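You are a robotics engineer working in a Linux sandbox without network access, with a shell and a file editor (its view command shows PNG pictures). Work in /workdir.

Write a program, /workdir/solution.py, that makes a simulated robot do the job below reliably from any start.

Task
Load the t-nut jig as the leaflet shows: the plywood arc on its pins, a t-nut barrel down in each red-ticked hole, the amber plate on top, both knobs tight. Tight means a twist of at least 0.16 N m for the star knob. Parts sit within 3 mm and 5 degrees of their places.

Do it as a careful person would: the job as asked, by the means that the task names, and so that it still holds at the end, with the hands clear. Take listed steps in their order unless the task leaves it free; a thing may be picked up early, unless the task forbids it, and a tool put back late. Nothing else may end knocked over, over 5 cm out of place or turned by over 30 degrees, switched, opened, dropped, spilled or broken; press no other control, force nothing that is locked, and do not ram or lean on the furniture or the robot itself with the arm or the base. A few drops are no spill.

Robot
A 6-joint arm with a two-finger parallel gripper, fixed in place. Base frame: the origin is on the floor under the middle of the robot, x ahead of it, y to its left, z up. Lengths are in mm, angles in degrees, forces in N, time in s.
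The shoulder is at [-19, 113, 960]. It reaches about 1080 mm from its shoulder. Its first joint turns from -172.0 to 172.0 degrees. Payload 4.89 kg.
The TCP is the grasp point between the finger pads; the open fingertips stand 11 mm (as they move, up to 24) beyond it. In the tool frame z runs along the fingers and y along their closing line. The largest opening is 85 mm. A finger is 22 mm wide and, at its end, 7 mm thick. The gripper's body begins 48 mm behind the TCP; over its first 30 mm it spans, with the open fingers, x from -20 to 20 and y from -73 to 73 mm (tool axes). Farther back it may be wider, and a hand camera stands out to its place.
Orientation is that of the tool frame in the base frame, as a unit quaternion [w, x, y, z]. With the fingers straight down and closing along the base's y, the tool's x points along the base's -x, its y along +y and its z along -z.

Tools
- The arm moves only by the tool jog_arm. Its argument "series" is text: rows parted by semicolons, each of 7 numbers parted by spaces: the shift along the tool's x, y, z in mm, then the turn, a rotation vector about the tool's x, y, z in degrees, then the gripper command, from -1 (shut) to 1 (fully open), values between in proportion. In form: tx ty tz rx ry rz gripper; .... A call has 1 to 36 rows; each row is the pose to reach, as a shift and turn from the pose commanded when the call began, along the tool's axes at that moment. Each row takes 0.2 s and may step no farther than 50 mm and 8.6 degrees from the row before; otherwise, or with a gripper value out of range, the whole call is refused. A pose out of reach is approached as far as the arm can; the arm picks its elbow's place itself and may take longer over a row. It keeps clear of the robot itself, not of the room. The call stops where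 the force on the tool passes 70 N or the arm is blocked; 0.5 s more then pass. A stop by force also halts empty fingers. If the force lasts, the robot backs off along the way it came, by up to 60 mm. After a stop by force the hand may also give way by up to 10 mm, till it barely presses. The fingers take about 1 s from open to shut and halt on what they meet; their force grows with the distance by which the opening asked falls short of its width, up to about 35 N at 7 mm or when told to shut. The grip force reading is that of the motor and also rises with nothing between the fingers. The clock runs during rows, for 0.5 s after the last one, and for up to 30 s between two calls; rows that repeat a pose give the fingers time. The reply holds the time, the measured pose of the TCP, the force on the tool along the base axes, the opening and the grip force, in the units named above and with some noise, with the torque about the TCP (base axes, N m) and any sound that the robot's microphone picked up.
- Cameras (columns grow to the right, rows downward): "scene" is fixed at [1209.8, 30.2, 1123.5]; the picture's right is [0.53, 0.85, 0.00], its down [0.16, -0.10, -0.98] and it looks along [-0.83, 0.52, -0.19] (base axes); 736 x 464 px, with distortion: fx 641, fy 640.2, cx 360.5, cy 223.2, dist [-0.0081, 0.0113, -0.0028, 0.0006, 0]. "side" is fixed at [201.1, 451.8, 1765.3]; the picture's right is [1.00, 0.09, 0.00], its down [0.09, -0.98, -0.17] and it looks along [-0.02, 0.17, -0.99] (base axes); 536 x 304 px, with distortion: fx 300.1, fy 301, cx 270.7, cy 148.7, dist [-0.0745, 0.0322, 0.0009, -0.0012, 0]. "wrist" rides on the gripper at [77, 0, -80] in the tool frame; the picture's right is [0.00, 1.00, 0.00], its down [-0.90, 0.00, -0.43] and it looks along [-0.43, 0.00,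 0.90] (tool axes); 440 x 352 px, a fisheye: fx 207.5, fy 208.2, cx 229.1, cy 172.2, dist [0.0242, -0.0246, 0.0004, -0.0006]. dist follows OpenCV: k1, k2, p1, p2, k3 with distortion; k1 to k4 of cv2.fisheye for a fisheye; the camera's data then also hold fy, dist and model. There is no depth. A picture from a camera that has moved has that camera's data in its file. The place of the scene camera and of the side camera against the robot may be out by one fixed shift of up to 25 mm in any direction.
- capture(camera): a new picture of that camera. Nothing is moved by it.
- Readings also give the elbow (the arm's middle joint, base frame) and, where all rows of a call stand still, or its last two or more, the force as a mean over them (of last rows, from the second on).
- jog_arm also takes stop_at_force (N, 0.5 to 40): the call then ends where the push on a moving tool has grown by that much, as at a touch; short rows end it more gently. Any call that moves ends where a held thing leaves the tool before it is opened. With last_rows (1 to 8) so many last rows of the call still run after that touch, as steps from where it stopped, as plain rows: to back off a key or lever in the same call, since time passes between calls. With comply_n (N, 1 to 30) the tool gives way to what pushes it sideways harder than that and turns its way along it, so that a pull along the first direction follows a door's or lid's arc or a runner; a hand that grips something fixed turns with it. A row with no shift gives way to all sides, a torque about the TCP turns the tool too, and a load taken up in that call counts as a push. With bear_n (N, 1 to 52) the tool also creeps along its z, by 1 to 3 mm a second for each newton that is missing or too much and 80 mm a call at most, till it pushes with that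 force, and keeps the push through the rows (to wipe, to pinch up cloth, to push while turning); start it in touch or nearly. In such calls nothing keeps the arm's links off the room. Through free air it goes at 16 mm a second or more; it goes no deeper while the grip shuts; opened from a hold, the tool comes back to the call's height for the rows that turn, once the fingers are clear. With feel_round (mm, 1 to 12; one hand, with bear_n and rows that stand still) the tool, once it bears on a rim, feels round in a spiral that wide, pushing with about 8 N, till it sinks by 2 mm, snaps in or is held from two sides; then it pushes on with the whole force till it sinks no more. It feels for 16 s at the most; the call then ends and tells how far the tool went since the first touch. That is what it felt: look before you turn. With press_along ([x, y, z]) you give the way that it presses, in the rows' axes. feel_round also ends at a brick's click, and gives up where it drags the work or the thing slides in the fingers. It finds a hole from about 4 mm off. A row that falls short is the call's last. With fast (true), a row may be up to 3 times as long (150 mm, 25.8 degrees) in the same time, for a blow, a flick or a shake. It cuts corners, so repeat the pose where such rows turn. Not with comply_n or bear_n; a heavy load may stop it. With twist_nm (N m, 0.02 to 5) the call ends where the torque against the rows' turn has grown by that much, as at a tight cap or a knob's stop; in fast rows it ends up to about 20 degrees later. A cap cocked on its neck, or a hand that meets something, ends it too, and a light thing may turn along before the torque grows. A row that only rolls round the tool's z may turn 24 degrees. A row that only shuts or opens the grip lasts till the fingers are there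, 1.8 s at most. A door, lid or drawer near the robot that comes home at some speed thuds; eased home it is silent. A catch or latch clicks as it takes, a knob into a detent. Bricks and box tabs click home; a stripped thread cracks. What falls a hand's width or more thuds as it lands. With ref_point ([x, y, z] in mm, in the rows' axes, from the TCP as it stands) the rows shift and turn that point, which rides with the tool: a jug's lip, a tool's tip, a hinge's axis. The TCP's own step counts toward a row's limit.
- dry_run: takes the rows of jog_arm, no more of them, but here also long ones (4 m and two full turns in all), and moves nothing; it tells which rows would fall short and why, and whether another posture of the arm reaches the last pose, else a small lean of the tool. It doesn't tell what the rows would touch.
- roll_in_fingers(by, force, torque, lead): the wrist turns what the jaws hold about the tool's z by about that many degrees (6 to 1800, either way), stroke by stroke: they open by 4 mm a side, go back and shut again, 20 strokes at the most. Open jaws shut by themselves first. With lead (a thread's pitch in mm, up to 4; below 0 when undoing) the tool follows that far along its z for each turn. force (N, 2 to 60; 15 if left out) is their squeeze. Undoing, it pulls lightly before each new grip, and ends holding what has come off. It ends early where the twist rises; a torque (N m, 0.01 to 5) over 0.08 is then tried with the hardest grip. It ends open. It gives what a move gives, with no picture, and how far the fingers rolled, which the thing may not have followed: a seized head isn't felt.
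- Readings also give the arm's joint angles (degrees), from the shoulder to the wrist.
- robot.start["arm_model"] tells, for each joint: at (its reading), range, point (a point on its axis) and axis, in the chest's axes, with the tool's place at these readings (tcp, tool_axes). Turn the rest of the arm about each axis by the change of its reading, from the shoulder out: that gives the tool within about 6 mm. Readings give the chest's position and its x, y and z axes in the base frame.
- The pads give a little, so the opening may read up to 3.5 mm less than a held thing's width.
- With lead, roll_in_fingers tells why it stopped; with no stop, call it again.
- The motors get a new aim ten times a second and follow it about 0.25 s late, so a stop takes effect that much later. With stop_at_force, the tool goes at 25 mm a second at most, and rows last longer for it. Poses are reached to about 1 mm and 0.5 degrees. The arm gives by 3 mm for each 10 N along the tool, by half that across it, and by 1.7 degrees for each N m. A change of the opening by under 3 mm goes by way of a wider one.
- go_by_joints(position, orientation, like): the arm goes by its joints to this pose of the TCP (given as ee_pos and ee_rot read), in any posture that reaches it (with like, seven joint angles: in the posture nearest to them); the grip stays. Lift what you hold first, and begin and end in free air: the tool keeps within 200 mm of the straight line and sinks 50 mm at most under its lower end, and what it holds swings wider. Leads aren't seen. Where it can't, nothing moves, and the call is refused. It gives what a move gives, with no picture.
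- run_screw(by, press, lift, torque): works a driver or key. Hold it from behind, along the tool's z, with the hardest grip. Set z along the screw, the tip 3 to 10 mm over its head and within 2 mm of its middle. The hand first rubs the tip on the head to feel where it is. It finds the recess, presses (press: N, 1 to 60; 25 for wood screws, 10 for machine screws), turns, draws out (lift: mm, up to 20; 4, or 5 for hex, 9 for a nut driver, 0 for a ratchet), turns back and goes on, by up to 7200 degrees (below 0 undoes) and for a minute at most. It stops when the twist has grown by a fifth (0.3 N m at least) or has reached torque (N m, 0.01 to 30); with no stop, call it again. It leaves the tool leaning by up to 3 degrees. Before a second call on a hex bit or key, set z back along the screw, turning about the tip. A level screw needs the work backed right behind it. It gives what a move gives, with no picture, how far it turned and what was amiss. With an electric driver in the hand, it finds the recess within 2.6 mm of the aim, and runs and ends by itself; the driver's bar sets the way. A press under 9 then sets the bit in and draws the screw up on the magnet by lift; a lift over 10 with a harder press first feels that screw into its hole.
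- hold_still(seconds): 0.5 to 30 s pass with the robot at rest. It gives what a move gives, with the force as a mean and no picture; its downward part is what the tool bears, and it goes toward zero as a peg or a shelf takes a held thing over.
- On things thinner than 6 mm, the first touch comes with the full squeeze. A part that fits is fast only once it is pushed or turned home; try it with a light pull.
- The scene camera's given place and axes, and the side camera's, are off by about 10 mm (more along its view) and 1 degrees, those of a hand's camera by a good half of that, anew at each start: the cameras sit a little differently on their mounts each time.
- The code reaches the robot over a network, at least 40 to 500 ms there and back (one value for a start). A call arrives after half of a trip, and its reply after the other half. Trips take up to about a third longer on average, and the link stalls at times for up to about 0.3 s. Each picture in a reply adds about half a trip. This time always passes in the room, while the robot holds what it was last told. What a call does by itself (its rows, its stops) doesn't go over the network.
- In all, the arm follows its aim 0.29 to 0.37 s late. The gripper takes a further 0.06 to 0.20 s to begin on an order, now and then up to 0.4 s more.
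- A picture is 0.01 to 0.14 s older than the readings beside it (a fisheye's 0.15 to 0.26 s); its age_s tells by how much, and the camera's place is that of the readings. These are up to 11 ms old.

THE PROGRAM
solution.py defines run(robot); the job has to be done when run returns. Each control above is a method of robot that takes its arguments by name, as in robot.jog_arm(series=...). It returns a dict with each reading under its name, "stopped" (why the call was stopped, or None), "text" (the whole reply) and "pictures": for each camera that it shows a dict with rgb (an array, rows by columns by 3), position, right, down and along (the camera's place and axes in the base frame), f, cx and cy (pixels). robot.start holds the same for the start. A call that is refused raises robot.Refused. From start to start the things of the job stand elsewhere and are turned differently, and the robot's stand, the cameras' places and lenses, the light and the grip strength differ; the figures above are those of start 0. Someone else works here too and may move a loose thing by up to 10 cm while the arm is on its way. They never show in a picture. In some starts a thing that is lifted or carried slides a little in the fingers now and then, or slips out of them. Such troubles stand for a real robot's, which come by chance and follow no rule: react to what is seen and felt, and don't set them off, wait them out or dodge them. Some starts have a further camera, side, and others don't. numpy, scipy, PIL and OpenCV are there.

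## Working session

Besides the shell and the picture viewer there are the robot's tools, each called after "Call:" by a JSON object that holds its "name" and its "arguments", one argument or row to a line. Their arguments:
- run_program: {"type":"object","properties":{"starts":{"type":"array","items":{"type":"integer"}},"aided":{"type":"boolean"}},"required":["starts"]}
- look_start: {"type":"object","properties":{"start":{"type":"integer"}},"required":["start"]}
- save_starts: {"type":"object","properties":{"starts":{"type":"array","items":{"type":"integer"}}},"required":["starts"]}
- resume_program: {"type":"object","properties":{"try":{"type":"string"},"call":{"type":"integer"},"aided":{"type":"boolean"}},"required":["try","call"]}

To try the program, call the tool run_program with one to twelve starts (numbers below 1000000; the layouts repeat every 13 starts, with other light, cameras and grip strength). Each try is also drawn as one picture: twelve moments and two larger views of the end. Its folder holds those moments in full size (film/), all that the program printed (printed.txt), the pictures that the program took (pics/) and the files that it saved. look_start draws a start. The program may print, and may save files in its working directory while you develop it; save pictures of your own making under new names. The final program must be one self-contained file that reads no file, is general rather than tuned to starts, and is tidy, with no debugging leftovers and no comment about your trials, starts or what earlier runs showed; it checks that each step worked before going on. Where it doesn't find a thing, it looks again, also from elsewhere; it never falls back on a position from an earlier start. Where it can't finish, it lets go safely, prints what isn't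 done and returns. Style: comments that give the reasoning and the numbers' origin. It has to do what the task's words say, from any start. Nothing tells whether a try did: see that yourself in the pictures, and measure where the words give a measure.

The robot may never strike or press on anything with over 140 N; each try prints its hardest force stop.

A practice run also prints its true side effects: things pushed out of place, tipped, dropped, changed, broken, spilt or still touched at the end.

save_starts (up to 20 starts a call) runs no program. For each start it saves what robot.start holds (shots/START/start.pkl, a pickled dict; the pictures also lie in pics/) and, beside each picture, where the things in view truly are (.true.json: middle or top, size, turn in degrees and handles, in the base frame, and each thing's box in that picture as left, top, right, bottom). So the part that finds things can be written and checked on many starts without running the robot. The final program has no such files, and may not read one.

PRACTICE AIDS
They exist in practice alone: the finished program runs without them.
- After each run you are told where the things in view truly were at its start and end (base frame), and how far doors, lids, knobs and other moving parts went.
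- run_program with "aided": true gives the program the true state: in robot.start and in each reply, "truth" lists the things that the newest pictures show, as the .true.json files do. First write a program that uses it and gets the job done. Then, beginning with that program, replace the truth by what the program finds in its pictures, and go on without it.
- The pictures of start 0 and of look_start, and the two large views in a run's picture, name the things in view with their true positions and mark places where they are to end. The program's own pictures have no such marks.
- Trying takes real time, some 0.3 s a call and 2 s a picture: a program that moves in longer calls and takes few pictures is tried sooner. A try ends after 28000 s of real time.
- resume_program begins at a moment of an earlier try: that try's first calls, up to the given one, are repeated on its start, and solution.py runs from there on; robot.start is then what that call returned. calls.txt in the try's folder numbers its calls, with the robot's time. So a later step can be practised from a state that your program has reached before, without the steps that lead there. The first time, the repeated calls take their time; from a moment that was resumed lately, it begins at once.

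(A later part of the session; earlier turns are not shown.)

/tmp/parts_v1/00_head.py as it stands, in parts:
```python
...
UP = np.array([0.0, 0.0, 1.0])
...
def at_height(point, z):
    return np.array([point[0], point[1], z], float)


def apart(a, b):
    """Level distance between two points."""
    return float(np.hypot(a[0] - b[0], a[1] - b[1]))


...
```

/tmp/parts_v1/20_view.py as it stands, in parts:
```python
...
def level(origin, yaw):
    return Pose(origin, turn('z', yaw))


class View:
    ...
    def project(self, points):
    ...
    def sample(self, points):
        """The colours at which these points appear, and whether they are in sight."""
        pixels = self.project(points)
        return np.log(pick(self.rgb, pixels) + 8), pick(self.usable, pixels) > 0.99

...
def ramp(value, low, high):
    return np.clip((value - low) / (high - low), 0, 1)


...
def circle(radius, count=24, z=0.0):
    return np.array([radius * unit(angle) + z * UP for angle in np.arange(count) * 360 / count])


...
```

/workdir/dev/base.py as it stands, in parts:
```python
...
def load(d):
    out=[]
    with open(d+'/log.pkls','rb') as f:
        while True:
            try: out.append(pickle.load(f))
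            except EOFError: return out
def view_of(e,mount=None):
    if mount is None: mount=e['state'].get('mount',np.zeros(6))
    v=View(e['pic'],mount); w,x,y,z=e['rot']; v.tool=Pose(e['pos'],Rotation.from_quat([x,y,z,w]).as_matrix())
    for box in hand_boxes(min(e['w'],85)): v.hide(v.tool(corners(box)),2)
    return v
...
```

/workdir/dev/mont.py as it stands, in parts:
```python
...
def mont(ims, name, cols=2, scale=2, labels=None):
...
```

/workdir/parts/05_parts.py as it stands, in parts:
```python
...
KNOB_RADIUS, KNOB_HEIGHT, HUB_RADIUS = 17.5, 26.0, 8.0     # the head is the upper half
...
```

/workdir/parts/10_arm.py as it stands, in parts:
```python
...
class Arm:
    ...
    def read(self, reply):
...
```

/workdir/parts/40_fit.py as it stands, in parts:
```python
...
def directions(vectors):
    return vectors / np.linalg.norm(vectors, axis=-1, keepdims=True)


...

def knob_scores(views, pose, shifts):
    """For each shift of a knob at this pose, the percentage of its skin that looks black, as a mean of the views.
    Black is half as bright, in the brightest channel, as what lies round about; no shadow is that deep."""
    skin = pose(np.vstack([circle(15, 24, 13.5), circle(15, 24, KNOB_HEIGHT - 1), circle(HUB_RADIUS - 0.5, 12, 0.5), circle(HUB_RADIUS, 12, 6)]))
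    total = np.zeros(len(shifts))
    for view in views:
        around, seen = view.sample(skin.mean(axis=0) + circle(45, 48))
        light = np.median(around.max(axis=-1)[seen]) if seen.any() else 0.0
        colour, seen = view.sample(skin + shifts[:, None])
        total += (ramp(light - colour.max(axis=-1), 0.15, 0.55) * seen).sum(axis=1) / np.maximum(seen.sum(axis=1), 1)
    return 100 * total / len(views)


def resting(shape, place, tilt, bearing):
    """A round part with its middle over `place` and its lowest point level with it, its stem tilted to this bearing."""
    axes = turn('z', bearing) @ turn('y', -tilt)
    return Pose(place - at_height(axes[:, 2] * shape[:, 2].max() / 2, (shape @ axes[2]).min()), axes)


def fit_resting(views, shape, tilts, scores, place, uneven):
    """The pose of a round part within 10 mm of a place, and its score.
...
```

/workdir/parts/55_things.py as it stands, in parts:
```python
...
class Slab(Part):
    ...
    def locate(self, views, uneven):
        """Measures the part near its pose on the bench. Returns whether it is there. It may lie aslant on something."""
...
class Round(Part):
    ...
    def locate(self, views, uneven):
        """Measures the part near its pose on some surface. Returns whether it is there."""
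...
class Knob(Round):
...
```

```bash
cd /workdir; cat parts/60_space.py parts/70_job.py
```

```text
# ------------------------------------------------------------------------------------------------ keeping clear

def raised(pose, height):
    return Pose(pose.origin + height * UP, pose.axes)


def backed(tool, distance):
    """A tool pose drawn back from a grasp: upward, but in the plane of the pads."""
    return Pose(tool.origin + distance * directions(UP - tool.axes[:, 1] * tool.axes[2, 1]), tool.axes)


def underside(tool, boxes):
    """The height of the lowest corner of these boxes."""
    return (tool(np.mean(boxes, axis=2))[:, 2] - np.ptp(boxes, axis=2) / 2 @ np.abs(tool.axes[2])).min()


class Space:
    """What the hand must keep clear of, as points on it, and the ways that do."""

    def __init__(self, arm, jig):
        self.arm, self.floor = arm, jig.origin[2]
        posts = [top - k * UP + circle(4, 6) for top in np.vstack([PINS, STUDS]) for k in np.arange(0, top[2] - BASE_TOP, 6)]
        self.fixed = jig(np.vstack([slab_points(rectangle(BASE_SIZE), BASE_TOP)] + posts))
        self.others = np.zeros((0, 3))      # the things that are no part of the job
        self.parts = []                     # loose or seated, but not in the hand
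        self.load = None                    # what the hand holds, as a box in the tool frame

    def points(self, but=None):
        return np.vstack([self.fixed, self.others] + [part.points for part in self.parts if part is not but])

    def room(self, points, tool, opening, load=None):
        """The smallest gap between the hand and these points or the bench, in mm, up to 20.

        The bench's height is known far better than any outline, so 2 mm over it count like 5 mm beside something."""
        boxes = np.array(hand_boxes(opening) + HAND_REAR + ([] if load is None else [load]), float)
        middles, halves = boxes.mean(axis=2), np.ptp(boxes, axis=2) / 2
        lowest = underside(tool, boxes)
        local = tool.local(points[points[:, 2] > lowest - 20])
        local = local[np.all((local > boxes[..., 0].min(axis=0) - 20) & (local < boxes[..., 1].max(axis=0) + 20), axis=1)]
        gaps = np.abs(local[:, None] - middles) - halves
        distances = np.linalg.norm(np.maximum(gaps, 0), axis=2) + np.minimum(gaps.max(axis=2), 0)
        return min(distances.min(initial=20.0), 4 * (lowest - self.floor) - 3)

    def reaches(self, points, tool):
        """Whether the arm has a posture for this pose that keeps its wrist joints (about 70 mm round) clear."""
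        joints = self.arm.posture(tool)
        if joints is None:
            return False
        wrist = self.arm.chain(joints)[2][4:6]
        wrist = np.vstack([wrist, tool([0, 0, -WRIST_BEHIND])])
        return wrist[:, 2].min() > self.floor + 80 and np.linalg.norm(points[:, None] - wrist, axis=2).min() > 80

    def choose(self, options, but=None, least=0.7, wanted=5.0, rises=(0, 10, 20, HOVER)):
        """The best of (penalty, tool pose, opening) options that the hand can come straight down to.

        Each mm of room that an option lacks adds 2 to its penalty. Turning the camera from the robot's side, toward
        the wrist's stop and the leaflets, adds up to 1."""
        points, best = self.points(but), (np.inf, None, None)
        options = [(penalty + abs(wrap(heading(tool.axes[:, 1]) - 90 - heading(tool.origin))) / 180, tool, opening)
                   for penalty, tool, opening in options]
        for penalty, tool, opening in sorted(options, key=lambda option: option[0]):
            if penalty >= best[0]:
                break
            needed = max(least, wanted - (best[0] - penalty) / 2)
            rooms = (self.room(points, backed(tool, rise), opening) for rise in rises)
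            rooms = list(itertools.takewhile(lambda room: room > needed, rooms))
            if len(rooms) == len(rises) and self.reaches(points, tool) and self.arm.posture(backed(tool, rises[-1])) is not None:
                best = (penalty + 2 * max(0.0, wanted - min(rooms)), tool, opening)
        if best[1] is None:
            raise Trouble('the hand has no room or no reach there')
        return best[1:]

    def travel(self, goal, opening=None):
        """Takes the hand to a pose: up, across and down, no higher than keeps it and its load 9 mm clear.
        Near the end of its reach, the arm can only rise by drawing in."""
        arm, points, width = self.arm, self.points(), min(self.arm.width, 85.0)
        ends = (Pose(arm.aim, arm.aim_axes), goal)
        widths = [width, max(width, opening or width), opening or width]
        spares = [min(9.0, self.room(points, end, widths[k], self.load) - 1) for end, k in zip(ends, (0, 2))]
        rises = sorted(itertools.product((0, 15, 35, 60, 100, 170), repeat=2), key=sum)
        for heights, inward in itertools.product(rises, (0, 50, 130)):
            pulls = [np.clip(apart(end.origin, arm.chest) - 850, 0, inward * (height > 0)) for end, height in zip(ends, heights)]
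            stops = [Pose(end.origin + height * UP - pull * unit(heading(end.origin)), end.axes) for end, height, pull in zip(ends, heights, pulls)]
            if (any(pulls) or not inward) and self.passable(points, stops + [goal], widths, [spares[0], 9.0, spares[1]]):
                break
        else:
            raise Trouble('the hand has no clear way there')
        if heights[0]:
            arm.move(stops[0].origin, stops[0].axes, 25.0)
        arm.move(stops[1].origin, stops[1].axes, 40.0, opening)
        if heights[1]:
            arm.move(goal.origin, goal.axes, 25.0)

    def passable(self, points, stops, widths, spares):
        arm = self.arm
        since = (arm.aim, arm.aim_axes, arm.joints)
        for stop, width, spare in zip(stops, widths, spares):
            way = arm.path(stop.origin, stop.axes, 15.0, since)
            if way is None or any(self.room(points, Pose(*pose), width, self.load) < spare for pose in way[0]):
                return False
            since = (stop.origin, stop.axes, way[1])
        return True


# ------------------------------------------------------------------------------------------------ the job

LYING = (3, 3, 0.2, 0.1, 0.1, 3)        # how far (mm and degrees) a fit may move a part that lies on the bench,
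HELD = (3, 3, 2, 3, 6, 20)              # one in the fingers,
SEATED = (4, 4, 3, 3, 3, 20)            # and one on the jig


class Job:
    def __init__(self, arm):
        self.arm, self.eye = arm, Eye(arm)
        self.jig = self.eye.find_jig()
        self.space = Space(arm, self.jig)
        self.part, self.held = None, None       # the part in the hand, and its pose in the tool frame
        self.bench = None                       # the latest survey
        self.empty = []                         # places that looked like a nut from afar, but not from near

    # ---- looking

    def look_at(self, target, views, distance=75.0):
        """A close picture of a place, from about 26 degrees off the vertical and from another side than the views so far."""
        sights, options = [directions(view.camera.origin - target) for view in views], []
        for yaw, lean, aside in itertools.product(range(0, 360, 20), range(-30, 31, 15), (0, 45)):
            axes = hand_pose(yaw, lean)
            tool = Pose(target - axes @ [aside, 0, distance], axes)
            sight = directions(tool(CAMERA) - target)
            slant, *others = np.degrees(np.arccos(np.clip(np.array([UP] + sights) @ sight, -1, 1)))
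            effort = np.linalg.norm(rotvec(self.arm.axes.T @ axes)) / 200 + abs(lean) / 30
            options.append((sum(max(0, 35 - angle) for angle in others) / 10 + abs(slant - 26) / 10 + effort, tool, 85.0))
        self.space.travel(*self.space.choose(options, least=12, wanted=12, rises=(0,)))
        return self.eye.look()

    def look_over(self, part):
        views = []
        for sight in part.sights:
            views.append(self.look_at(part.pose(sight), views))
        return views

    def measure(self, part):
        """Measures a loose part from near and enters it among the known ones. Returns whether it is there."""
        views = self.look_over(part)
        found = part.locate(views)
        if isinstance(part, Nut) and (part.tilt or part.score < 35):      # a flange's face scores 40 to 60
            for _ in range(3):
                views.append(self.look_at(part.middle, views, 55.0))
            found = part.locate(views)
        if found:
            self.space.parts.append(part)
        return found

    def count(self, kind, seated):
        return sum(isinstance(part, kind) and part.seated == seated for part in self.space.parts)

    def take_stock(self):
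        """Forgets the loose parts, surveys the bench and measures them anew."""
        arm, jig, space = self.arm, self.jig, self.space
        self.rise()
        stands = [(-270, -240), (-270, 0), (-60, 0), (-60, -240), (150, -240), (150, 0), (350, 0), (350, -240)]
        self.bench = survey = Survey([self.eye.look_from(jig((x, y, 270)), hand_pose(jig.yaw - 90, -8)) for x, y in stands], jig)
        grid, taken, sketches = survey.grid, [jig(rectangle(BASE_SIZE))], []
        space.parts = [part for part in space.parts if part.seated]
        if not self.count(Arc, True):
            sketches.append(Arc(survey.arc()[1]))
            taken.append(sketches[-1].pose(arc_outline()))
        if not self.count(Plate, True):
            sketches.append(Plate(survey.slab(PLATE_SIZE, taken)[1]))
            taken.append(sketches[-1].pose(rectangle(PLATE_SIZE)))
        board = survey.slab(BOARD_SIZE, taken)[1]
        taken.append(board(rectangle(BOARD_SIZE)))
        heights = survey.other_heights(taken)
        tops = (grid.points() + heights[..., None] * UP)[::3, ::3][heights[::3, ::3] > 0]
        space.others = np.vstack([tops, board(slab_points(rectangle(BOARD_SIZE), BOARD_TOP))])

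        allowed = survey.on_bench & ~grown(heights > 0, 5) & (grid.x < 480)      # farther right lies another job's kit
        for outline in taken:
            allowed &= ~grid.mask(outline, 1)
        knobs = [place for place, _ in survey.knobs(allowed)]
        for place in knobs:
            allowed &= ~grid.mask(place + circle(KNOB_RADIUS + 10))
        nuts = sorted((place for place, _ in survey.nuts(allowed)), key=lambda place: any(apart(place, other) < 8 for other in self.empty))
        sketches += [Knob(level(place, 0)) for place in knobs] + [Nut(level(place, 0)) for place in nuts[:8]]
        for part in sketches:
            kind = type(part)
            if self.count(kind, True) + self.count(kind, False) < kind.number:
                place = part.middle
                if not self.measure(part):
                    self.empty.append(place)

    def confirm(self, part):
        """Makes sure that a part still lies where it was measured; someone else may have moved it."""
        if part.strayed([self.eye.look()], part.pose, LYING)[1] > 2.5:
            raise Trouble('the %s is no longer where it was' % part.name)

    def sits(self, part, views):
        """Whether the pictures show a part within 2 mm of its seat."""
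        return part.strayed(views, part.pose, SEATED)[1] < 2.0

    # ---- handling

    def rise(self):
        """Takes the hand up over the middle of the jig."""
        self.space.travel(Pose(self.jig((0, -120, 200)), hand_pose(self.jig.yaw - 90, -8)), None if self.part else 85.0)

    def grasp(self, part, tool, opening):
        arm, space = self.arm, self.space
        space.travel(raised(tool, HOVER), opening)
        self.confirm(part)
        pads = np.array([0, 0, finger_reach(part.width) - 4])
        if arm.ease(tool(pads) - arm.axes @ pads, step=3.0, stop_at_force=6):
            raise Trouble('the fingers met something beside the %s' % part.name)
        self.confirm(part)
        held = arm.tool.inverse().times(part.pose)
        if abs(arm.grip(0) - part.width) > 4 and part.tilt != 180:
            raise Trouble('the fingers did not close on the %s' % part.name)
        space.parts.remove(part)
        self.hold(part, held)
        arm.ease(arm.tcp + HOVER * UP, step=5.0)

    def hold(self, part, held):
        self.part, self.held = part, held
        self.space.load = None if part is None else np.array([held(part.shape).min(axis=0), held(part.shape).max(axis=0)]).T

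    def release(self, opening):
        """Opens the fingers and draws them straight up. Returns the part, posed as it was let go."""
        arm, part = self.arm, self.part
        part.pose = arm.tool.times(self.held)
        arm.grip(opening)
        self.hold(None, None)
        arm.ease(arm.tcp + HOVER * UP, step=5.0)
        return part

    def fetch(self, kind):
        """Ends with a part of this kind upright in an upright hand."""
        for _ in range(5):
            loose = [part for part in self.space.parts if isinstance(part, kind) and not part.seated]
            for part in sorted(loose, key=lambda part: 10 * part.tilt + apart(part.middle, self.arm.chest)):
                try:
                    plan = self.space.choose(part.grasps(), but=part)
                    break
                except Trouble as trouble:
                    print('A %s is passed over: %s.' % (part.name, trouble))
            else:
                raise Trouble('no %s can be taken' % kind.name)
            self.grasp(part, *plan)
            if abs(upright_lean(self.held.axes[:, 2])) < 5:
                return
            self.set_down()
            if not self.measure(kind(level(at_height(part.middle, self.space.floor), 0))):
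                raise Trouble('the %s did not stay where it was set down' % kind.name)
        raise Trouble('the %s does not come upright' % kind.name)

    def set_down(self):
        """Stands the held part on a free spot in easy reach, as upright as the hand's lean allows."""
        arm, space, part, grid = self.arm, self.space, self.part, self.bench.grid
        free = self.bench.on_bench & (grid.x < 380) & (np.linalg.norm((grid.points() - arm.chest)[..., :2], axis=2) < 920)
        columns, rows = np.clip(np.round(grid.cells(space.points())).astype(int), 0, np.array(free.shape[::-1]) - 1).T
        free[rows, columns] = False
        gaps = (grid.cell * ndimage.distance_transform_edt(np.pad(free, 1))[1:-1, 1:-1]).astype(np.float32)
        spots, options = grid.points()[::16, ::16].reshape(-1, 3), []
        lean = np.clip(upright_lean(self.held.axes[:, 2]), *LEANS)
        for yaw in range(0, 360, 30):
            hand = Pose([0, 0, 0], hand_pose(yaw, lean))
            points = hand(self.held(part.shape))
            lowest = min(points[:, 2].min(), underside(hand, hand_boxes(part.width) + HAND_REAR) - 2)
            tcps = spots - at_height(points.mean(axis=0), lowest)
            gap = pick(gaps, grid.cells(tcps[:, None] + points[::7])).min(axis=1)
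            options += [(apart(tcp, arm.tcp) / 200 + max(0, 50 - room) / 5, Pose(tcp, hand.axes), part.width + 10)
                        for tcp, room in zip(tcps, gap) if room > 12]
        tool, opening = space.choose(options, least=4)
        space.travel(raised(tool, HOVER))
        arm.ease(tool.origin + 4 * UP, step=3.0, stop_at_force=6)
        arm.ease(tool.origin - UP, step=1.0, stop_at_force=3)
        self.release(opening)

    def insert(self, seat):
        """Lowers the held part into its seat. Where it lands on a rim instead, it is tried again a little to the side."""
        arm, space, part = self.arm, self.space, self.part
        seats = [seat.nudged([0, 0, 0, 0, 0, yaw]) for yaw in part.turns]
        tool, opening = space.choose([(penalty, pose.times(self.held.inverse()), part.width + margin)
                                      for pose in seats for penalty, margin in ((0, 10), (1.5, 6))])
        seat = tool.times(self.held)
        space.travel(raised(tool, part.entry + 20))
        found, shift = part.strayed([self.eye.look()], arm.tool.times(self.held), HELD)
        if isinstance(part, (Arc, Plate)):
            arm.square(tool.axes)
        for offset in np.vstack([np.zeros((1, 3)), circle(0.8, 6), circle(1.6, 10)]):
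            place = seat.origin + offset
            arm.ease(place + (part.entry + 2.5) * UP - arm.axes @ self.held.origin, step=3.0, stop_at_force=10)
            arm.ease(place - 2.5 * UP - arm.axes @ self.held.origin, step=1.0, comply_n=2, stop_at_force=6)
            if arm.tool(self.held.origin)[2] < seat.origin[2] + 2.5:
                return opening
            arm.ease(arm.tcp + 2.5 * UP)
        raise Trouble('the %s does not go into its seat' % part.name)

    def tighten(self):
        """Runs the held knob down its stud (5.6 turns of 1.25 mm) till it takes 0.3 N m, about twice what is asked."""
        arm = self.arm
        for _ in range(5):
            stopped = arm.read(arm.robot.roll_in_fingers(by=1800, force=20, torque=0.3, lead=1.25))['stopped']
            arm.aim, arm.aim_axes, arm.opening = arm.tcp, arm.axes, arm.width
            if stopped:
                return
        raise Trouble('the knob does not get tight')

    def free_hand(self):
        """After a trouble: sets down what the fingers still hold, and draws them clear."""
        arm = self.arm
        arm.rest()
        if self.part and arm.width > 4 and arm.opening == 0:
            arm.ease(arm.tcp + HOVER * UP, step=5.0)
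            self.set_down()
        else:
            self.hold(None, None)
            arm.grip(min(arm.width + 8, 85.0))
            arm.ease(arm.tcp + HOVER * UP, step=5.0)

    # ---- the steps

    def load(self, kind, seat):
        """Puts a part of this kind into its seat and checks it there. Returns the pictures of it."""
        for _ in range(6):
            try:
                if not self.count(kind, False):
                    self.take_stock()
                self.fetch(kind)
                opening = self.insert(raised(seat, 7.0) if kind is Knob else seat)
                if kind is Knob:
                    self.tighten()
                    opening = self.arm.width
                part = self.release(opening)
                part.pose, part.seated = level(seat.origin, seat.yaw), True
                self.space.parts.append(part)
                views = self.look_over(part)
                if self.sits(part, views):
                    return views
                self.space.parts.remove(part)
                raise Trouble('the %s does not sit right' % kind.name)
            except Trouble as trouble:
                print('Looking again: %s.' % trouble)
                self.free_hand()
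                self.space.parts = [part for part in self.space.parts if part.seated]
        raise Trouble('the %s could not be loaded' % kind.name)

    def work(self):
        jig = self.jig
        arc = Pose(jig(BASE_TOP * UP), jig.axes)
        ticked = ticked_holes(self.load(Arc, arc), arc)
        for hole in ticked:
            self.load(Nut, Pose(arc(hole - Nut.entry * UP), jig.axes))
        plate = BASE_TOP + ARC_THICK + NUT_HEIGHT - Nut.entry
        self.load(Plate, Pose(jig(at_height(STUDS.mean(axis=0), plate)), jig.axes))
        for stud in STUDS:
            self.load(Knob, Pose(jig(at_height(stud, plate + PLATE_THICK)), jig.axes))
        self.rise()


def run(robot):
    Job(Arm(robot)).work()
```

```bash
cd /workdir; cat dev/trace.py dev/base.py dev/show.py dev/g3.py dev/build.sh dev/f2.py dev/p1.py
```

```text
# ---- dev only: records pictures, truth and a trace
import pickle, time, traceback
np.set_printoptions(suppress=True,linewidth=170,precision=2)
TAG=[]; T0=time.time(); STATE={}; TR=open('trace.txt','w'); SPY=[]; NP=[0]
def tr(*a): print(' '*len(TAG),*a,file=TR,flush=True)
class Spy:
    def __init__(s,robot): s._r=robot; s.last=robot.start; s.truth=robot.start.get('truth'); s.n=0; SPY.append(s)
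    def __getattr__(s,k):
        f=getattr(s._r,k)
        if not callable(f) or k=='Refused': return f
        def g(**kw):
            r=f(**kw); s.n+=1
            if k=='capture':
                s.truth=r.get('truth'); pic=r['pictures'][kw['camera']]
                e=dict(tag='/'.join(TAG),call=s.n,pos=s.last['ee_pos'],rot=s.last['ee_rot'],w=s.last['gripper_width'],pic=pic,truth=s.truth,cam=kw['camera'],state=dict(STATE))
                with open('log.pkls','ab') as fh: pickle.dump(e,fh)
                tr('#%d pic %d'%(s.n,NP[0])); NP[0]+=1
            elif 'ee_pos' in r:
                s.last=r
                if k!='hold_still':
                    w,x,y,z=r['ee_rot']; R=Rotation.from_quat([x,y,z,w]).as_matrix(); o={a:b for a,b in kw.items() if a!='series'}
                    tr('#%d %s t%.0f'%(s.n,k[:4],r['t']),np.array(r['ee_pos']),'yaw %.2f lean %.2f side %.2f w %.1f'%(heading(R[:,1])+90,np.degrees(np.arctan2(R[2,0],-R[2,2])),np.degrees(np.arcsin(R[2,1])),r['gripper_width']),'F',np.array(r['contact_force']),'rows',kw.get('series','').count(';')+1,o or '',(r['stopped'] or '')[:110],r.get('sounds') or r.get('sound') or '')
                if r.get('stopped') and 'as was asked' not in r['stopped'] or 'sound' in r['text'].lower(): tr('TEXT',r['text'][:300].replace('\n',' | '),'...',r['text'][-300:].replace('\n',' | '))
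            return r
        return g
def desc(v):
    if isinstance(v,Part): return '%s@%s/%d%s'%(type(v).__name__,v.middle,v.tilt,' s%.0f'%v.score if hasattr(v,'score') else '')
    if isinstance(v,Pose): return 'P(%s rv%s)'%(v.origin,rotvec(v.axes))
    if isinstance(v,type): return v.__name__
    if isinstance(v,(list,tuple)): return '['+' '.join(desc(x) for x in v[:3])+']'
    if isinstance(v,View): return 'V'
    if isinstance(v,float): return '%.2f'%v
    return str(v)[:60]
def true_of(part,place):
    T=[t for t in SPY[0].truth or [] if {'Arc':'plywood arc','Plate':'amber','Knob':'star knob','Nut':'long t-nut'}[type(part).__name__] in t['name']]
    if not T: return ''
    t=min(T,key=lambda t:np.linalg.norm(place-t['centre'])); return 'TRUE %s yaw %s tilt %s'%(t['centre'],t['yaw'],t['tilt'])
def watch(cls,name,quiet=False):
    f=getattr(cls,name)
    def g(self,*a,**k):
        t=time.time()
        if isinstance(self,Job) and hasattr(self,'jig'): STATE.update(mount=self.eye.mount,jig=(self.jig.origin,self.jig.yaw))
        if not quiet: tr('>',name,' '.join(desc(x) for x in a))
        TAG.append(name)
        try: r=f(self,*a,**k)
        except Trouble as e: TAG.pop(); tr('<!',name,e); raise
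        TAG.pop()
        extra=''
        if name=='strayed': extra='of %s rel %s %s'%(desc(a[1]),desc(a[1].inverse().times(r[0])) if r[0] else '',true_of(self,a[1].origin))
        if name=='locate': extra=desc(self)+' yaw %.1f '%self.pose.yaw+true_of(self,self.middle)
        if r is not None or time.time()-t>20: tr('<',name,desc(r),extra,'%.0fs'%(time.time()-t))
        return r
    setattr(cls,name,g)
for n in dir(Job):
    if n[0]!='_' and n not in ('count','hold','look_at','look_over','work') and callable(getattr(Job,n)): watch(Job,n)
watch(Space,'choose',True); watch(Eye,'find_jig'); watch(Arm,'square')
for c in (Part,Nut):
    for n in ('strayed','locate'):
        if n in c.__dict__: watch(c,n,True)
_trace=trace
def trace(*a):
    r=_trace(*a); tr('   share %.2f'%r[1]) if 'strayed' in TAG and a[2] is not knob_contour else None; return r
_run=run
def run(robot):
    try: _run(Spy(robot))
    except Exception: tr(traceback.format_exc()); print(traceback.format_exc()[-900:])
    print('real %.0f sim %.0f pics %d'%(time.time()-T0,SPY[0].last['t'],NP[0]))
import pickle,sys,glob,os,time
sys.path.insert(0,'/workdir/dev'); from mont import mont
src=''.join(open(f).read() for f in sorted(glob.glob('/workdir/parts/*.py'))); exec(compile(src,'parts','exec'))
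np.set_printoptions(suppress=True,linewidth=170,precision=2)
def load(d):
    out=[]
    with open(d+'/log.pkls','rb') as f:
        while True:
            try: out.append(pickle.load(f))
            except EOFError: return out
def view_of(e,mount=None):
    if mount is None: mount=e['state'].get('mount',np.zeros(6))
    v=View(e['pic'],mount); w,x,y,z=e['rot']; v.tool=Pose(e['pos'],Rotation.from_quat([x,y,z,w]).as_matrix())
    for box in hand_boxes(min(e['w'],85)): v.hide(v.tool(corners(box)),2)
    return v
def srgb(c): return np.clip(np.exp(c)-8,0,255).astype(np.uint8)[...,::-1].copy()
class Fake:
    def __init__(s,n): s.start=pickle.load(open(f'/workdir/shots/{n}/start.pkl','rb'))
# show.py out run pic-indices... : montage of logged pictures
import sys,pickle,numpy as np,cv2
sys.path.insert(0,'/workdir/dev'); from mont import mont
L=[]
with open(sys.argv[2]+'/log.pkls','rb') as f:
    while True:
        try: L.append(pickle.load(f))
        except EOFError: break
ims=[]
for k in sys.argv[3:]:
    e=L[int(k)]; im=e['pic']['rgb'][...,2::-1].copy(); cv2.putText(im,'%s %s'%(k,e['tag'][-30:]),(4,14),0,0.45,(0,255,255),1); ims.append(im)
mont(ims,sys.argv[1],min(len(ims),4) if len(ims)!=6 else 3,1.0 if len(ims)>3 else 1.4)
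exec(open('/workdir/dev/base.py').read())
rng=np.random.default_rng(0)
for d in sys.argv[1:]:
    L=load(d); jig=level(*L[-1]['state']['jig']); z=jig.origin[2]
    T=list({tuple(t['centre']):t for e in [e for e in L if e['tag']=='survey'][:8] for t in e['truth']}.values()); out=[]
    for t in T:
        tag=t['name']+' %d %d'%tuple(t['centre'][:2]); W=[view_of(e) for e in L if e['tag']==tag]
        if not W: continue
        c=at_height(t['centre'],z); t0=time.time()
        if 'knob' in tag:
            p=Knob(level(c+[3,-2,0],0)); ok=p.locate(W,False); alt=[fit_resting(W,p.shape,[k],p.scores,c,False)[1] for k in (54,90,180)]
            out.append('K t%.0f s%.0f alt %s e%.1f'%(p.tilt,p.score,np.round(alt),apart(p.middle,c)))
        if 'arc' in tag or 'amber' in tag:
            if 'arc' in tag: P=[q for q in pickle.load(open(d+'/others.pkl','rb'))[1] if q[0]=='Arc'][0]; k=Arc
            else: P=[q for q in pickle.load(open(d+'/others.pkl','rb'))[1] if q[0]=='Plate'][0]; k=Plate
            true=Pose(P[1],P[2]); p=k(level(at_height(true.origin,z)+[9,-9,0],true.yaw+3)); ok=p.locate(W,False); out.append('%s %s d%.1f %.1fs'%(k.__name__[0],ok,p.difference(p.pose,true),time.time()-t0))
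    print(d[-7:],' | '.join(out))
#!/bin/sh
cd /workdir
if [ "$1" = final ]; then cat parts/*.py > solution.py; else cat parts/*.py dev/trace.py "$@" > solution.py; fi
python3 -m py_compile solution.py && wc -l solution.py
exec(open('/workdir/dev/base.py').read())
ims=[]
for d in sys.argv[2:]:
    L=load(d); jig=level(*L[-1]['state']['jig']); V=[view_of(e) for e in L if e['tag']=='survey'][:8]
    T=list({tuple(t['centre']):t for e in [e for e in L if e['tag']=='survey'][:8] for t in e['truth']}.values())
    def near(p,n): return min(apart(p,t['centre']) for t in T if n in t['name'])
    t0=time.time(); S=Survey(V,jig); base=jig(rectangle(BASE_SIZE))
    ca,arc=S.arc(); taken=[base,arc(arc_outline())]
    cp,plate=S.slab(PLATE_SIZE,taken); taken.append(plate(rectangle(PLATE_SIZE)))
    cb,board=S.slab(BOARD_SIZE,taken); taken.append(board(rectangle(BOARD_SIZE)))
    H=S.other_heights(taken); allowed=S.on_bench&~grown(H>0,5)&(S.grid.x<480)
    for o in taken: allowed&=~S.grid.mask(o,1)
    K=S.knobs(allowed)
    for k,_ in K: allowed&=~S.grid.mask(k+circle(24))
    N=S.nuts(allowed)
    print(d[-7:],'%.1fs arc %.2f e%.0f plate %.2f e%.0f board %.2f %s'%(time.time()-t0,ca,near(arc([0,3,0]),'arc'),cp,near(plate.origin,'amber'),cb,jig.local(board.origin)[:2]),'K',' '.join('%.2f/%.0f'%(s,near(p,'knob')) for p,s in K),'N',' '.join('%.2f/%.0f'%(s,near(p,'long')) for p,s in N))
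    im=srgb(S.blend(*S.layers(10.)))
    for h in range(5,260,50): cv2.drawContours(im,cv2.findContours((H>h).astype(np.uint8),cv2.RETR_LIST,cv2.CHAIN_APPROX_NONE)[0],-1,(255,0,255),1)
    cv2.drawContours(im,cv2.findContours(S.on_bench.astype(np.uint8),cv2.RETR_LIST,cv2.CHAIN_APPROX_NONE)[0],-1,(255,255,0),1)
    for o in taken: cv2.polylines(im,[np.round(S.grid.cells(o)).astype(np.int32)],True,(0,255,0))
    for p,s in K: cv2.circle(im,tuple(np.round(S.grid.cells(p)).astype(int)),14,(255,255,255),1)
    for i,(p,s) in enumerate(N): cv2.circle(im,tuple(np.round(S.grid.cells(p)).astype(int)),10,(0,0,255) if i<6 else (0,255,255),1)
    ims.append(im[::-1])
mont(ims,sys.argv[1],3,0.85)
# offline planner check with the true places
exec(open('/workdir/dev/base.py').read())
for d in sys.argv[1:]:
    L=load(d); jig=level(*L[-1]['state']['jig']); V=[view_of(e) for e in L if e['tag']=='survey'][:8]
    T=list({tuple(t['centre']):t for e in [e for e in L if e['tag']=='survey'][:8] for t in e['truth']}.values())
    cache=d+'/others.pkl'
    if not os.path.exists(cache):
        S=Survey(V,jig); taken=[jig(rectangle(BASE_SIZE))]; arc=S.arc()[1]; taken.append(arc(arc_outline())); plate=S.slab(PLATE_SIZE,taken)[1]; taken.append(plate(rectangle(PLATE_SIZE)))
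        board=S.slab(BOARD_SIZE,taken)[1]; taken.append(board(rectangle(BOARD_SIZE))); H=S.other_heights(taken)
        tops=(S.grid.points()+H[...,None]*UP)[::3,::3][H[::3,::3]>0]
        parts=[]
        for t in T:
            tag=t['name']+' %d %d'%tuple(t['centre'][:2]); W=[view_of(e) for e in L if e['tag']==tag]
            if not W: continue
            p=Arc(arc) if 'arc' in tag else Plate(plate) if 'amber' in tag else Knob(level(at_height(t['centre'],740),0)) if 'knob' in tag else Nut(level(at_height(t['centre'],740),0))
            print(p.name,p.locate(W),end='; '); parts.append((type(p).__name__,p.pose.origin,p.pose.axes,p.tilt))
        print()
        pickle.dump((np.vstack([tops,board(slab_points(rectangle(BOARD_SIZE),BOARD_TOP))]),parts),open(cache,'wb'))
    others,parts=pickle.load(open(cache,'rb'))
    arm=Arm(Fake(int(d.split('start')[1])%13)); sp=Space(arm,jig); sp.others=others
    for k,o,a,t in parts: p=globals()[k](Pose(o,a)); p.tilt=t; sp.parts.append(p)
    out=[]
    for kind in (Arc,Nut,Plate,Knob):
        for p in sorted([p for p in sp.parts if isinstance(p,kind)],key=lambda part: 10*part.tilt+apart(part.middle,arm.chest)):
            t0=time.time()
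            try:
                tool,w=sp.choose(p.grasps(),but=p); R=tool.axes
                out.append('%s%s y%.0f l%.0f m%.0f r%.1f %.1fs'%(kind.__name__[0],'/%d'%p.tilt if p.tilt else '',wrap(heading(R[:,1])+90-jig.yaw),np.degrees(np.arctan2(R[2,0],-R[2,2])),w-p.width,sp.room(sp.points(p),tool,w),time.time()-t0))
            except Trouble: out.append('%s FAIL %s %.1fs'%(kind.__name__,jig.local(p.middle),time.time()-t0))
            sp.parts.remove(p)
    print(d[-7:],' | '.join(out))
```

View /workdir/start0/pics/000_scene.png

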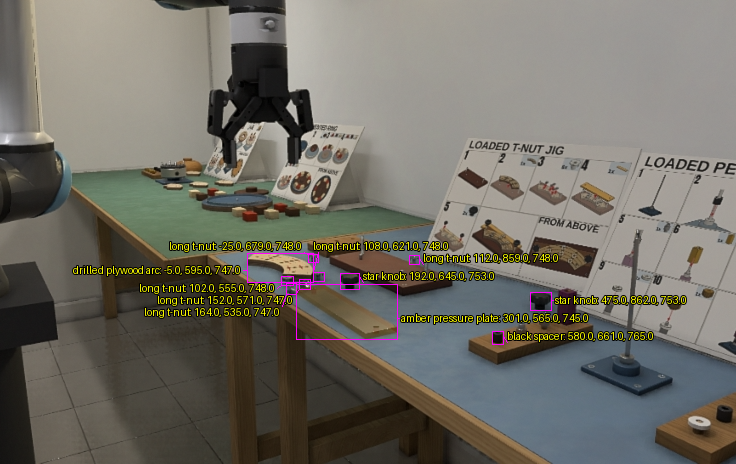

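```bash
cd /workdir; for s in 0 1 2 7; do echo == $s; awk '/> insert/{f=1} f&&/share/{sh=$0} f&&/< strayed/{print sh, $0; f=0}' runs/013_start$s/trace.txt | sed 's/of P([^)]*)//; s/  */ /g' | cut -c1-190; done; for s in 0 1; do grep -n -B9 "left the tool" runs/013_start$s/trace.txt | grep -v TEXT | cut -c1-220; done
```

```text
== 0
== 1
 < strayed [P([480.47 436.08 739.47] rv[ 0.03 0.04 -36.78]) 0.33] rel P([ 0.02 -0.21 0.03] rv[ 0. -0.01 -0.05]) TRUE [483.0, 439.0, 747.0] yaw -37.0 tilt 0 0s
 < strayed [P([715.41 431.17 791.95] rv[ -0.01 -0.07 -45.85]) 2.12] rel P([-0.23 0.77 -0.05] rv[-0.06 -0.02 -0.64]) TRUE [718.0, 434.0, 800.0] yaw -46.0 tilt 0 0s
 share 0.83 < strayed [P([677.82 455.74 793.01] rv[ -1.46 1.16 -24.86]) 0.39] rel P([-0.19 -0.33 0.07] rv[-1.57 0.89 5.03]) TRUE [679.0, 456.0, 801.0] yaw 76.0 tilt 0 0s
 share 0.76 < strayed [P([684.65 482.26 792.8 ] rv[ 0.6 -0.78 18.5 ]) 0.31] rel P([ 0.28 -0.13 0.02] rv[ 0.65 -1.02 3.53]) TRUE [684.0, 482.0, 801.0] yaw -175.0 tilt 0 0s
 share 0.79 < strayed [P([723.19 439.88 789.86] rv[ -0.01 0.75 -16.31]) 1.08] rel P([ 0.07 -0.91 0.45] rv[ 0.17 0.64 -1.3 ]) TRUE [724.0, 441.0, 798.0] yaw 80.0 tilt 0 0s
 share 0.74 < strayed [P([743.14 456.31 792.41] rv[ -0.22 -0.61 -13.88]) 1.23] rel P([-0.13 -1.23 -0.04] rv[-0.23 -0.43 1.13]) TRUE [744.0, 457.0, 800.0] yaw -49.0 tilt 1 0s
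 share 0.79 < strayed [P([740.94 392.13 793.75] rv[ -0.04 -2.88 -15.27]) 1.33] rel P([ 1.06 -0.57 0.59] rv[ 0.13 -2.95 -0.36]) TRUE [741.0, 393.0, 801.0] yaw -98.0 tilt 1 0s
 share 0.91 < strayed [P([765.3 401.75 793.06] rv[0.99 0.08 2.89]) 0.22] rel P([-0.1 0.07 0.05] rv[1.01 0.07 2.89]) TRUE [766.0, 402.0, 801.0] yaw -113.0 tilt 0 0s
 share 1.00 < strayed [P([727.64 435.44 818.26] rv[ 0.55 0.42 -44.93]) 2.09] rel P([ 0.58 -0.45 -0.66] rv[0.21 0.5 0.04]) TRUE [728.0, 436.0, 824.0] yaw -45.0 tilt 0 0s
== 2
 < strayed [P([349.73 812.41 788.39] rv[-0.11 0.15 0.17]) 1.63] rel P([-0.36 1.56 -0.1 ] rv[-0.01 -0.11 0.01]) TRUE [350.0, 815.0, 796.0] yaw 0.0 tilt 0 0s
 share 0.76 < strayed [P([303.17 798.54 795.5 ] rv[ -0.87 -0.5 -44.54]) 1.31] rel P([ 1.04 -0.76 0.23] rv[-0.57 -0.89 0.38]) TRUE [303.0, 800.0, 803.0] yaw -142.0 tilt 1 0s
 share 0.85 < strayed [P([293.97 823.61 792.13] rv[ 0.9 -1.27 27.54]) 0.74] rel P([ 0.42 0.61 -0.05] rv[ 0.23 -1.48 -17.56]) TRUE [294.0, 824.0, 800.0] yaw -139.0 tilt 1 0s
 share 0.88 < strayed [P([347.75 822.66 791.87] rv[-0.68 0.65 0.08]) 0.85] rel P([-0.71 -0.34 0.3 ] rv[-0.43 0.66 0.09]) TRUE [349.0, 824.0, 799.0] yaw -61.0 tilt 0 0s
 share 0.75 < strayed [P([350.87 848.08 792.54] rv[-0.73 -0.93 14.6 ]) 1.03] rel P([-0.69 -0.45 0.43] rv[-0.84 -0.81 -0.13]) TRUE [351.0, 849.0, 800.0] yaw 56.0 tilt 0 0s
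 share 0.91 < strayed [P([394.22 802.61 792.1 ] rv[ -0.85 -1.39 -37.34]) 0.48] rel P([ 0.23 -0.42 -0.01] rv[-0.41 -1.6 -7.34]) TRUE [394.0, 803.0, 800.0] yaw 154.0 tilt 1 0s
 share 0.75 < strayed [P([402.27 826. 791.87] rv[ -0.21 -0. -35.74]) 0.26] rel P([-0.06 -0.22 -0.11] rv[-0.31 -0.41 -5.82]) TRUE [403.0, 826.0, 800.0] yaw 129.0 tilt 0 0s
 share 0.98 < strayed [P([353.05 821.75 819.1 ] rv[ 1.76 0.36 -0. ]) 2.91] rel P([ 0.42 -0.65 -0.39] rv[2.01 0.57 0.05]) TRUE [353.0, 822.0, 825.0] yaw 0.0 tilt 0 0s
== 7
 < strayed [P([202.05 759.11 789.38] rv[-0.15 -0.01 -0.06]) 1.08] rel P([-0.29 0.43 -0.01] rv[-0.27 -0.05 0.26]) TRUE [202.0, 763.0, 797.0] yaw 0.0 tilt 0 0s
 share 0.82 < strayed [P([151.61 749.58 791.18] rv[-2.62 0.09 -1.28]) 1.19] rel P([-0.86 -0.8 0.19] rv[-2.61 0.07 -1.28]) TRUE [152.0, 751.0, 799.0] yaw -139.0 tilt 0 0s
 share 0.88 < strayed [P([143.89 776.18 791.45] rv[ 0.45 0.72 18.5 ]) 0.32] rel P([ 0.02 0.08 -0.23] rv[ 0.46 0.71 18.5 ]) TRUE [144.0, 777.0, 800.0] yaw 133.0 tilt 0 0s
 share 0.88 < strayed [P([203.45 773.42 790.54] rv[ -1.14 -1.16 -17.19]) 1.09] rel P([ 0.96 -0.5 0.12] rv[-1.34 -1.45 -2.56]) TRUE [203.0, 775.0, 799.0] yaw -152.0 tilt 0 0s
 share 0.79 < strayed [P([200.11 798.03 795.33] rv[-1.36 0.11 -4.24]) 0.88] rel P([ 0.26 -0.83 -0.11] rv[-1.35 0.09 -4.24]) TRUE [200.0, 799.0, 804.0] yaw -88.0 tilt 1 0s
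 share 0.85 < strayed [P([244.71 751.01 792.5 ] rv[ -1.55 -1.53 -18.23]) 1.59] rel P([ 1.35 -0.84 0.13] rv[-1.41 -1.5 -3.52]) TRUE [244.0, 752.0, 801.0] yaw 2.0 tilt 1 0s
 share 0.78 < strayed [P([255.37 773.88 792.24] rv[-0.65 -1.73 -5.31]) 0.76] rel P([ 0.02 -0.76 0.03] rv[-0.63 -1.73 -5.31]) TRUE [255.0, 775.0, 800.0] yaw 40.0 tilt 0 0s
 share 0.98 < strayed [P([198.22 773.6 817.79] rv[1.45 0.78 0.54]) 4.26] rel P([ 0.25 -0.7 -1.34] rv[ 1.38 0.89 -0.05]) TRUE [198.0, 774.0, 825.0] yaw -179.0 tilt 0 0s
177-    #152 jog_ t269 [ -6.3 608.9 760.1] yaw 185.39 lean 0.23 side 0.01 w 75.2 F [0.6 0.6 1. ] rows 11 {'comply_n': 20, 'stop_at_force': 6}  
178-    > confirm Arc@[ -4.37 593.85 747.29]/0
179-     #154 pic 44
180-     < strayed [P([ -4.09 591.98 739.75] rv[0.01 0.03 5.54]) 0.48] of P([ -4.15 591.52 739.79] rv[0.01 0.03 5.55]) rel P([ 0.1   0.45 -0.04] rv[-0.    0.   -0.01]) TRUE [-5.0, 595.0, 747.0] yaw 5.0 tilt 0 0s
181-    #155 jog_ t273 [ -6.3 608.8 760.4] yaw 185.39 lean 0.23 side -0.10 w 62.5 F [ 0.2  0.2 -1.2] rows 2   
182-    #156 jog_ t275 [ -6.7 609.3 789.9] yaw 185.39 lean 0.23 side -0.10 w 62.5 F [ 0.4  0.2 -1.2] rows 6 {'comply_n': 20}  
183-  > insert P([150.27 760.61 757.77] rv[0.   0.   0.02])
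184-   < choose [P([149.81 778.22 778.28] rv[  -0.22 -179.8    -0.  ]) 72.00]  0s
185-   #157 jog_ t276 [ -6.  608.4 837.6] yaw 185.39 lean 0.23 side 0.01 w 62.5 F [ 0.4  0.2 -1.3] rows 2   
186:   #158 jog_ t279 [146.9 774.6 836.6] yaw 180.23 lean 0.12 side -0.46 w 0.0 F [-0.1 -0.3 -0.3] rows 6  stopped in row 6: the held thing left the tool; the commanded pose is now the measured one 
188:  <! insert the arm fell short of its aim (stopped in row 6: the held thing left the tool; the commanded pose is now the measured one)
180-    #155 jog_ t304 [526.1 421.9 760.5] yaw -65.09 lean -0.22 side -0.13 w 74.9 F [ 0.6  0.3 -0.8] rows 10 {'comply_n': 20, 'stop_at_force': 6}  
181-    > confirm Arc@[480.21 457.65 747.04]/0
182-     #157 pic 44
183-     < strayed [P([478.77 455.99 739.57] rv[  0.04   0.07 -40.36]) 0.26] of P([478.7  455.88 739.54] rv[  0.04   0.05 -40.3 ]) rel P([-0.02  0.13  0.03] rv[-0.    0.01 -0.06]) TRUE [481.0, 458.0, 747.0] yaw -40.0 til
184-    #158 jog_ t310 [526.2 421.9 760.9] yaw -65.25 lean -0.22 side -0.13 w 62.0 F [-0.4 -0.2  0.9] rows 2   
185-    #159 jog_ t312 [526.4 421.7 790.4] yaw -65.25 lean -0.06 side -0.10 w 62.0 F [-0.6 -0.1 -1.4] rows 6 {'comply_n': 20}  
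186-  > insert P([714.41 431.52 757.44] rv[  0.     0.   -45.01])
187-   < choose [P([758.85 393.78 778.56] rv[-147.46  102.87    0.07]) 72.00]  0s
188-   #160 jog_ t314 [527.  422.7 837.1] yaw -65.25 lean -0.25 side 0.03 w 56.2 F [-0.6  0.3  0.4] rows 2   
189:   #161 jog_ t315 [527.5 422.4 837.1] yaw -65.25 lean -0.25 side 0.03 w 0.0 F [-0.4  0.2  0.2] rows 6  stopped in row 1: the held thing left the tool; the commanded pose is now the measured one 
191:  <! insert the arm fell short of its aim (stopped in row 1: the held thing left the tool; the commanded pose is now the measured one)
--
647-     < strayed [P([517.54 334.4  754.74] rv[  -0. -180.   -0.]) 0.50] of P([517.11 334.15 754.74] rv[  -0. -180.   -0.]) rel P([-0.43  0.25  0.  ] rv[0. 0. 0.]) TRUE [517.0, 335.0, 748.0] yaw 84.0 tilt 180 0s
648-    #462 jog_ t883 [508.3 328.8 769.8] yaw 209.72 lean -29.72 side -0.09 w 17.5 F [-0.1  0.6 -0.1] rows 11 {'comply_n': 20, 'stop_at_force': 6}  
649-    > confirm Nut@[517.07 334.15 747.09]/180 s28
650-     #464 pic 114
651-     < strayed [P([516.61 334.15 754.74] rv[  -0. -180.   -0.]) 0.50] of P([517.11 334.15 754.74] rv[  -0. -180.   -0.]) rel P([0.5 0.  0. ] rv[0. 0. 0.]) TRUE [517.0, 335.0, 748.0] yaw 84.0 tilt 180 0s
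652-    #465 jog_ t887 [508.2 329.1 771.9] yaw 209.74 lean -29.85 side -0.01 w 9.0 F [-1.7 -0.4  4.6] rows 2   
653-    #466 jog_ t889 [508.1 328.9 800. ] yaw 209.72 lean -29.72 side -0.09 w 9.0 F [ 0.4  0.  -0.3] rows 6 {'comply_n': 20}  
654-   > set_down 
655-    < choose [P([504.   417.74 761.33] rv[  58.83 -101.9    38.21]) 18.00]  0s
656:    #467 jog_ t891 [508.3 332.3 799.4] yaw 210.77 lean -27.16 side -1.62 w 0.0 F [-0.6  0.5  1. ] rows 14  stopped in row 3: the held thing left the tool; the commanded pose is now the measured one 
658:   <! set_down the arm fell short of its aim (stopped in row 3: the held thing left the tool; the commanded pose is now the measured one)
659:  <! fetch the arm fell short of its aim (stopped in row 3: the held thing left the tool; the commanded pose is now the measured one)
```

```bash
cd /workdir; python3 - <<'E'
s=open('parts/40_fit.py').read()
a=s.index('def knob_scores'); b=s.index('def resting')
s=s[:a]+'''def knob_scores(views, pose, shifts):
    """For each shift of a knob at this pose, the percentage of its outline that is black inside and not outside.
    Black is half as bright, in the brightest channel, as what lies round about; no shadow is that deep."""
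    head = np.vstack([circle(16, 24, KNOB_HEIGHT / 2), circle(16, 24, KNOB_HEIGHT - 1)])
    skin = pose(np.vstack([head, circle(HUB_RADIUS, 12)]))
    middle, total = skin.mean(axis=0), np.zeros(len(shifts))
    for view in views:
        around, seen = view.sample(middle + circle(45, 48))
        light = np.median(around.max(axis=-1)[seen]) if seen.any() else 0.0
        rim = skin[cv2.convexHull(view.project(skin).astype(np.float32), returnPoints=False).ravel()]
        sight = directions(middle - view.camera.origin)
        outward = directions(np.cross(sight, np.cross(rim - middle, sight)))
        colour, seen = view.sample(rim + shifts[:, None] + np.multiply.outer([-2.0, 2.0], outward)[:, None])
        inside, outside = ramp(light - colour.max(axis=-1), 0.15, 0.55) * seen.all(axis=0)
        total += (inside - outside).mean(axis=1)
    return 100 * total / len(views)


'''+s[b:]
open('parts/40_fit.py','w').write(s)
E
cat > dev/g3.py <<'E'
exec(open('/workdir/dev/base.py').read())
for d in sys.argv[1:]:
    L=load(d); jig=level(*L[-1]['state']['jig']); z=jig.origin[2]
    T=list({tuple(t['centre']):t for e in [e for e in L if e['tag']=='survey'][:8] for t in e['truth']}.values()); out=[]
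    for t in T:
        tag=t['name']+' %d %d'%tuple(t['centre'][:2]); W=[view_of(e) for e in L if e['tag']==tag]
        if not W: continue
        c=at_height(t['centre'],z); t0=time.time()
        if 'knob' in tag:
            p=Knob(level(c+[3,-2,0],0)); ok=p.locate(W,False); alt=[fit_resting(W,p.shape,[k],p.scores,c,False)[1] for k in (0,54,90,180)]
            out.append('K n%d t%.0f s%.0f alt %s e%.1f'%(len(W),p.tilt,p.score,np.round(alt),apart(p.middle,c)))
    print(d[-7:],' | '.join(out))
E
time python3 dev/g3.py runs/012_start1[4-9] runs/012_start2*
```

```text
start14 K n2 t90 s67 alt [65. 61. 67. 41.] e2.5 | K n2 t90 s64 alt [58. 58. 65. 49.] e2.5
start15 K n2 t90 s67 alt [60. 57. 67. 40.] e2.5 | K n2 t90 s67 alt [59. 57. 67. 41.] e1.9
start16 K n2 t90 s72 alt [68. 66. 72. 47.] e2.7 | K n2 t90 s59 alt [58. 57. 59. 35.] e2.5
start17 K n2 t0 s67 alt [67. 61. 65. 38.] e0.2 | K n2 t0 s66 alt [67. 64. 69. 40.] e0.6
start18 K n2 t0 s71 alt [70. 67. 69. 39.] e0.2 | K n2 t90 s61 alt [61. 56. 62. 33.] e2.9
start19 K n2 t90 s69 alt [66. 60. 69. 42.] e2.6 | K n2 t90 s74 alt [70. 65. 74. 45.] e3.5
start20 K n2 t90 s71 alt [70. 65. 71. 41.] e2.3 | K n2 t90 s51 alt [48. 51. 51. 33.] e2.3
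start21 K n2 t90 s77 alt [75. 73. 77. 43.] e2.0 | K n2 t90 s66 alt [63. 61. 66. 40.] e1.4
start22 K n2 t0 s60 alt [60. 61. 59. 37.] e0.5 | K n2 t0 s67 alt [67. 64. 65. 41.] e0.4
start23 K n2 t90 s65 alt [57. 55. 65. 40.] e2.4 | K n2 t90 s56 alt [48. 49. 56. 38.] e2.2
start24 K n2 t0 s71 alt [71. 67. 70. 40.] e0.2 | K n2 t90 s72 alt [67. 64. 72. 43.] e1.7
start25 K n2 t90 s64 alt [59. 55. 65. 39.] e2.1 | K n2 t0 s59 alt [59. 59. 61. 40.] e0.6
real	1m21.493s
user	1m16.140s
sys	0m2.002s
```

```bash
cd /workdir; cat > dev/g4.py <<'E'
exec(open('/workdir/dev/base.py').read())
ims=[]
for d in sys.argv[1:]:
    L=load(d); jig=level(*L[-1]['state']['jig']); z=jig.origin[2]
    T=list({tuple(t['centre']):t for e in [e for e in L if e['tag']=='survey'][:8] for t in e['truth']}.values()); out=[]
    for t in T:
        tag=t['name']+' %d %d'%tuple(t['centre'][:2]); W=[view_of(e) for e in L if e['tag']==tag]
        if not W or 'knob' not in tag: continue
        c=at_height(t['centre'],z)
        for v in W:
            u=v.project(c+15*UP).astype(int); im=v.rgb[max(u[1]-40,0):u[1]+40,max(u[0]-40,0):u[0]+40,::-1].astype(np.uint8); ims.append(cv2.resize(im,(240,240),interpolation=cv2.INTER_CUBIC))
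mont(ims,'v/k.png',6,1.0)
E
python3 dev/g4.py runs/012_start14 runs/012_start20 runs/012_start23
```

```text
(no output)
```

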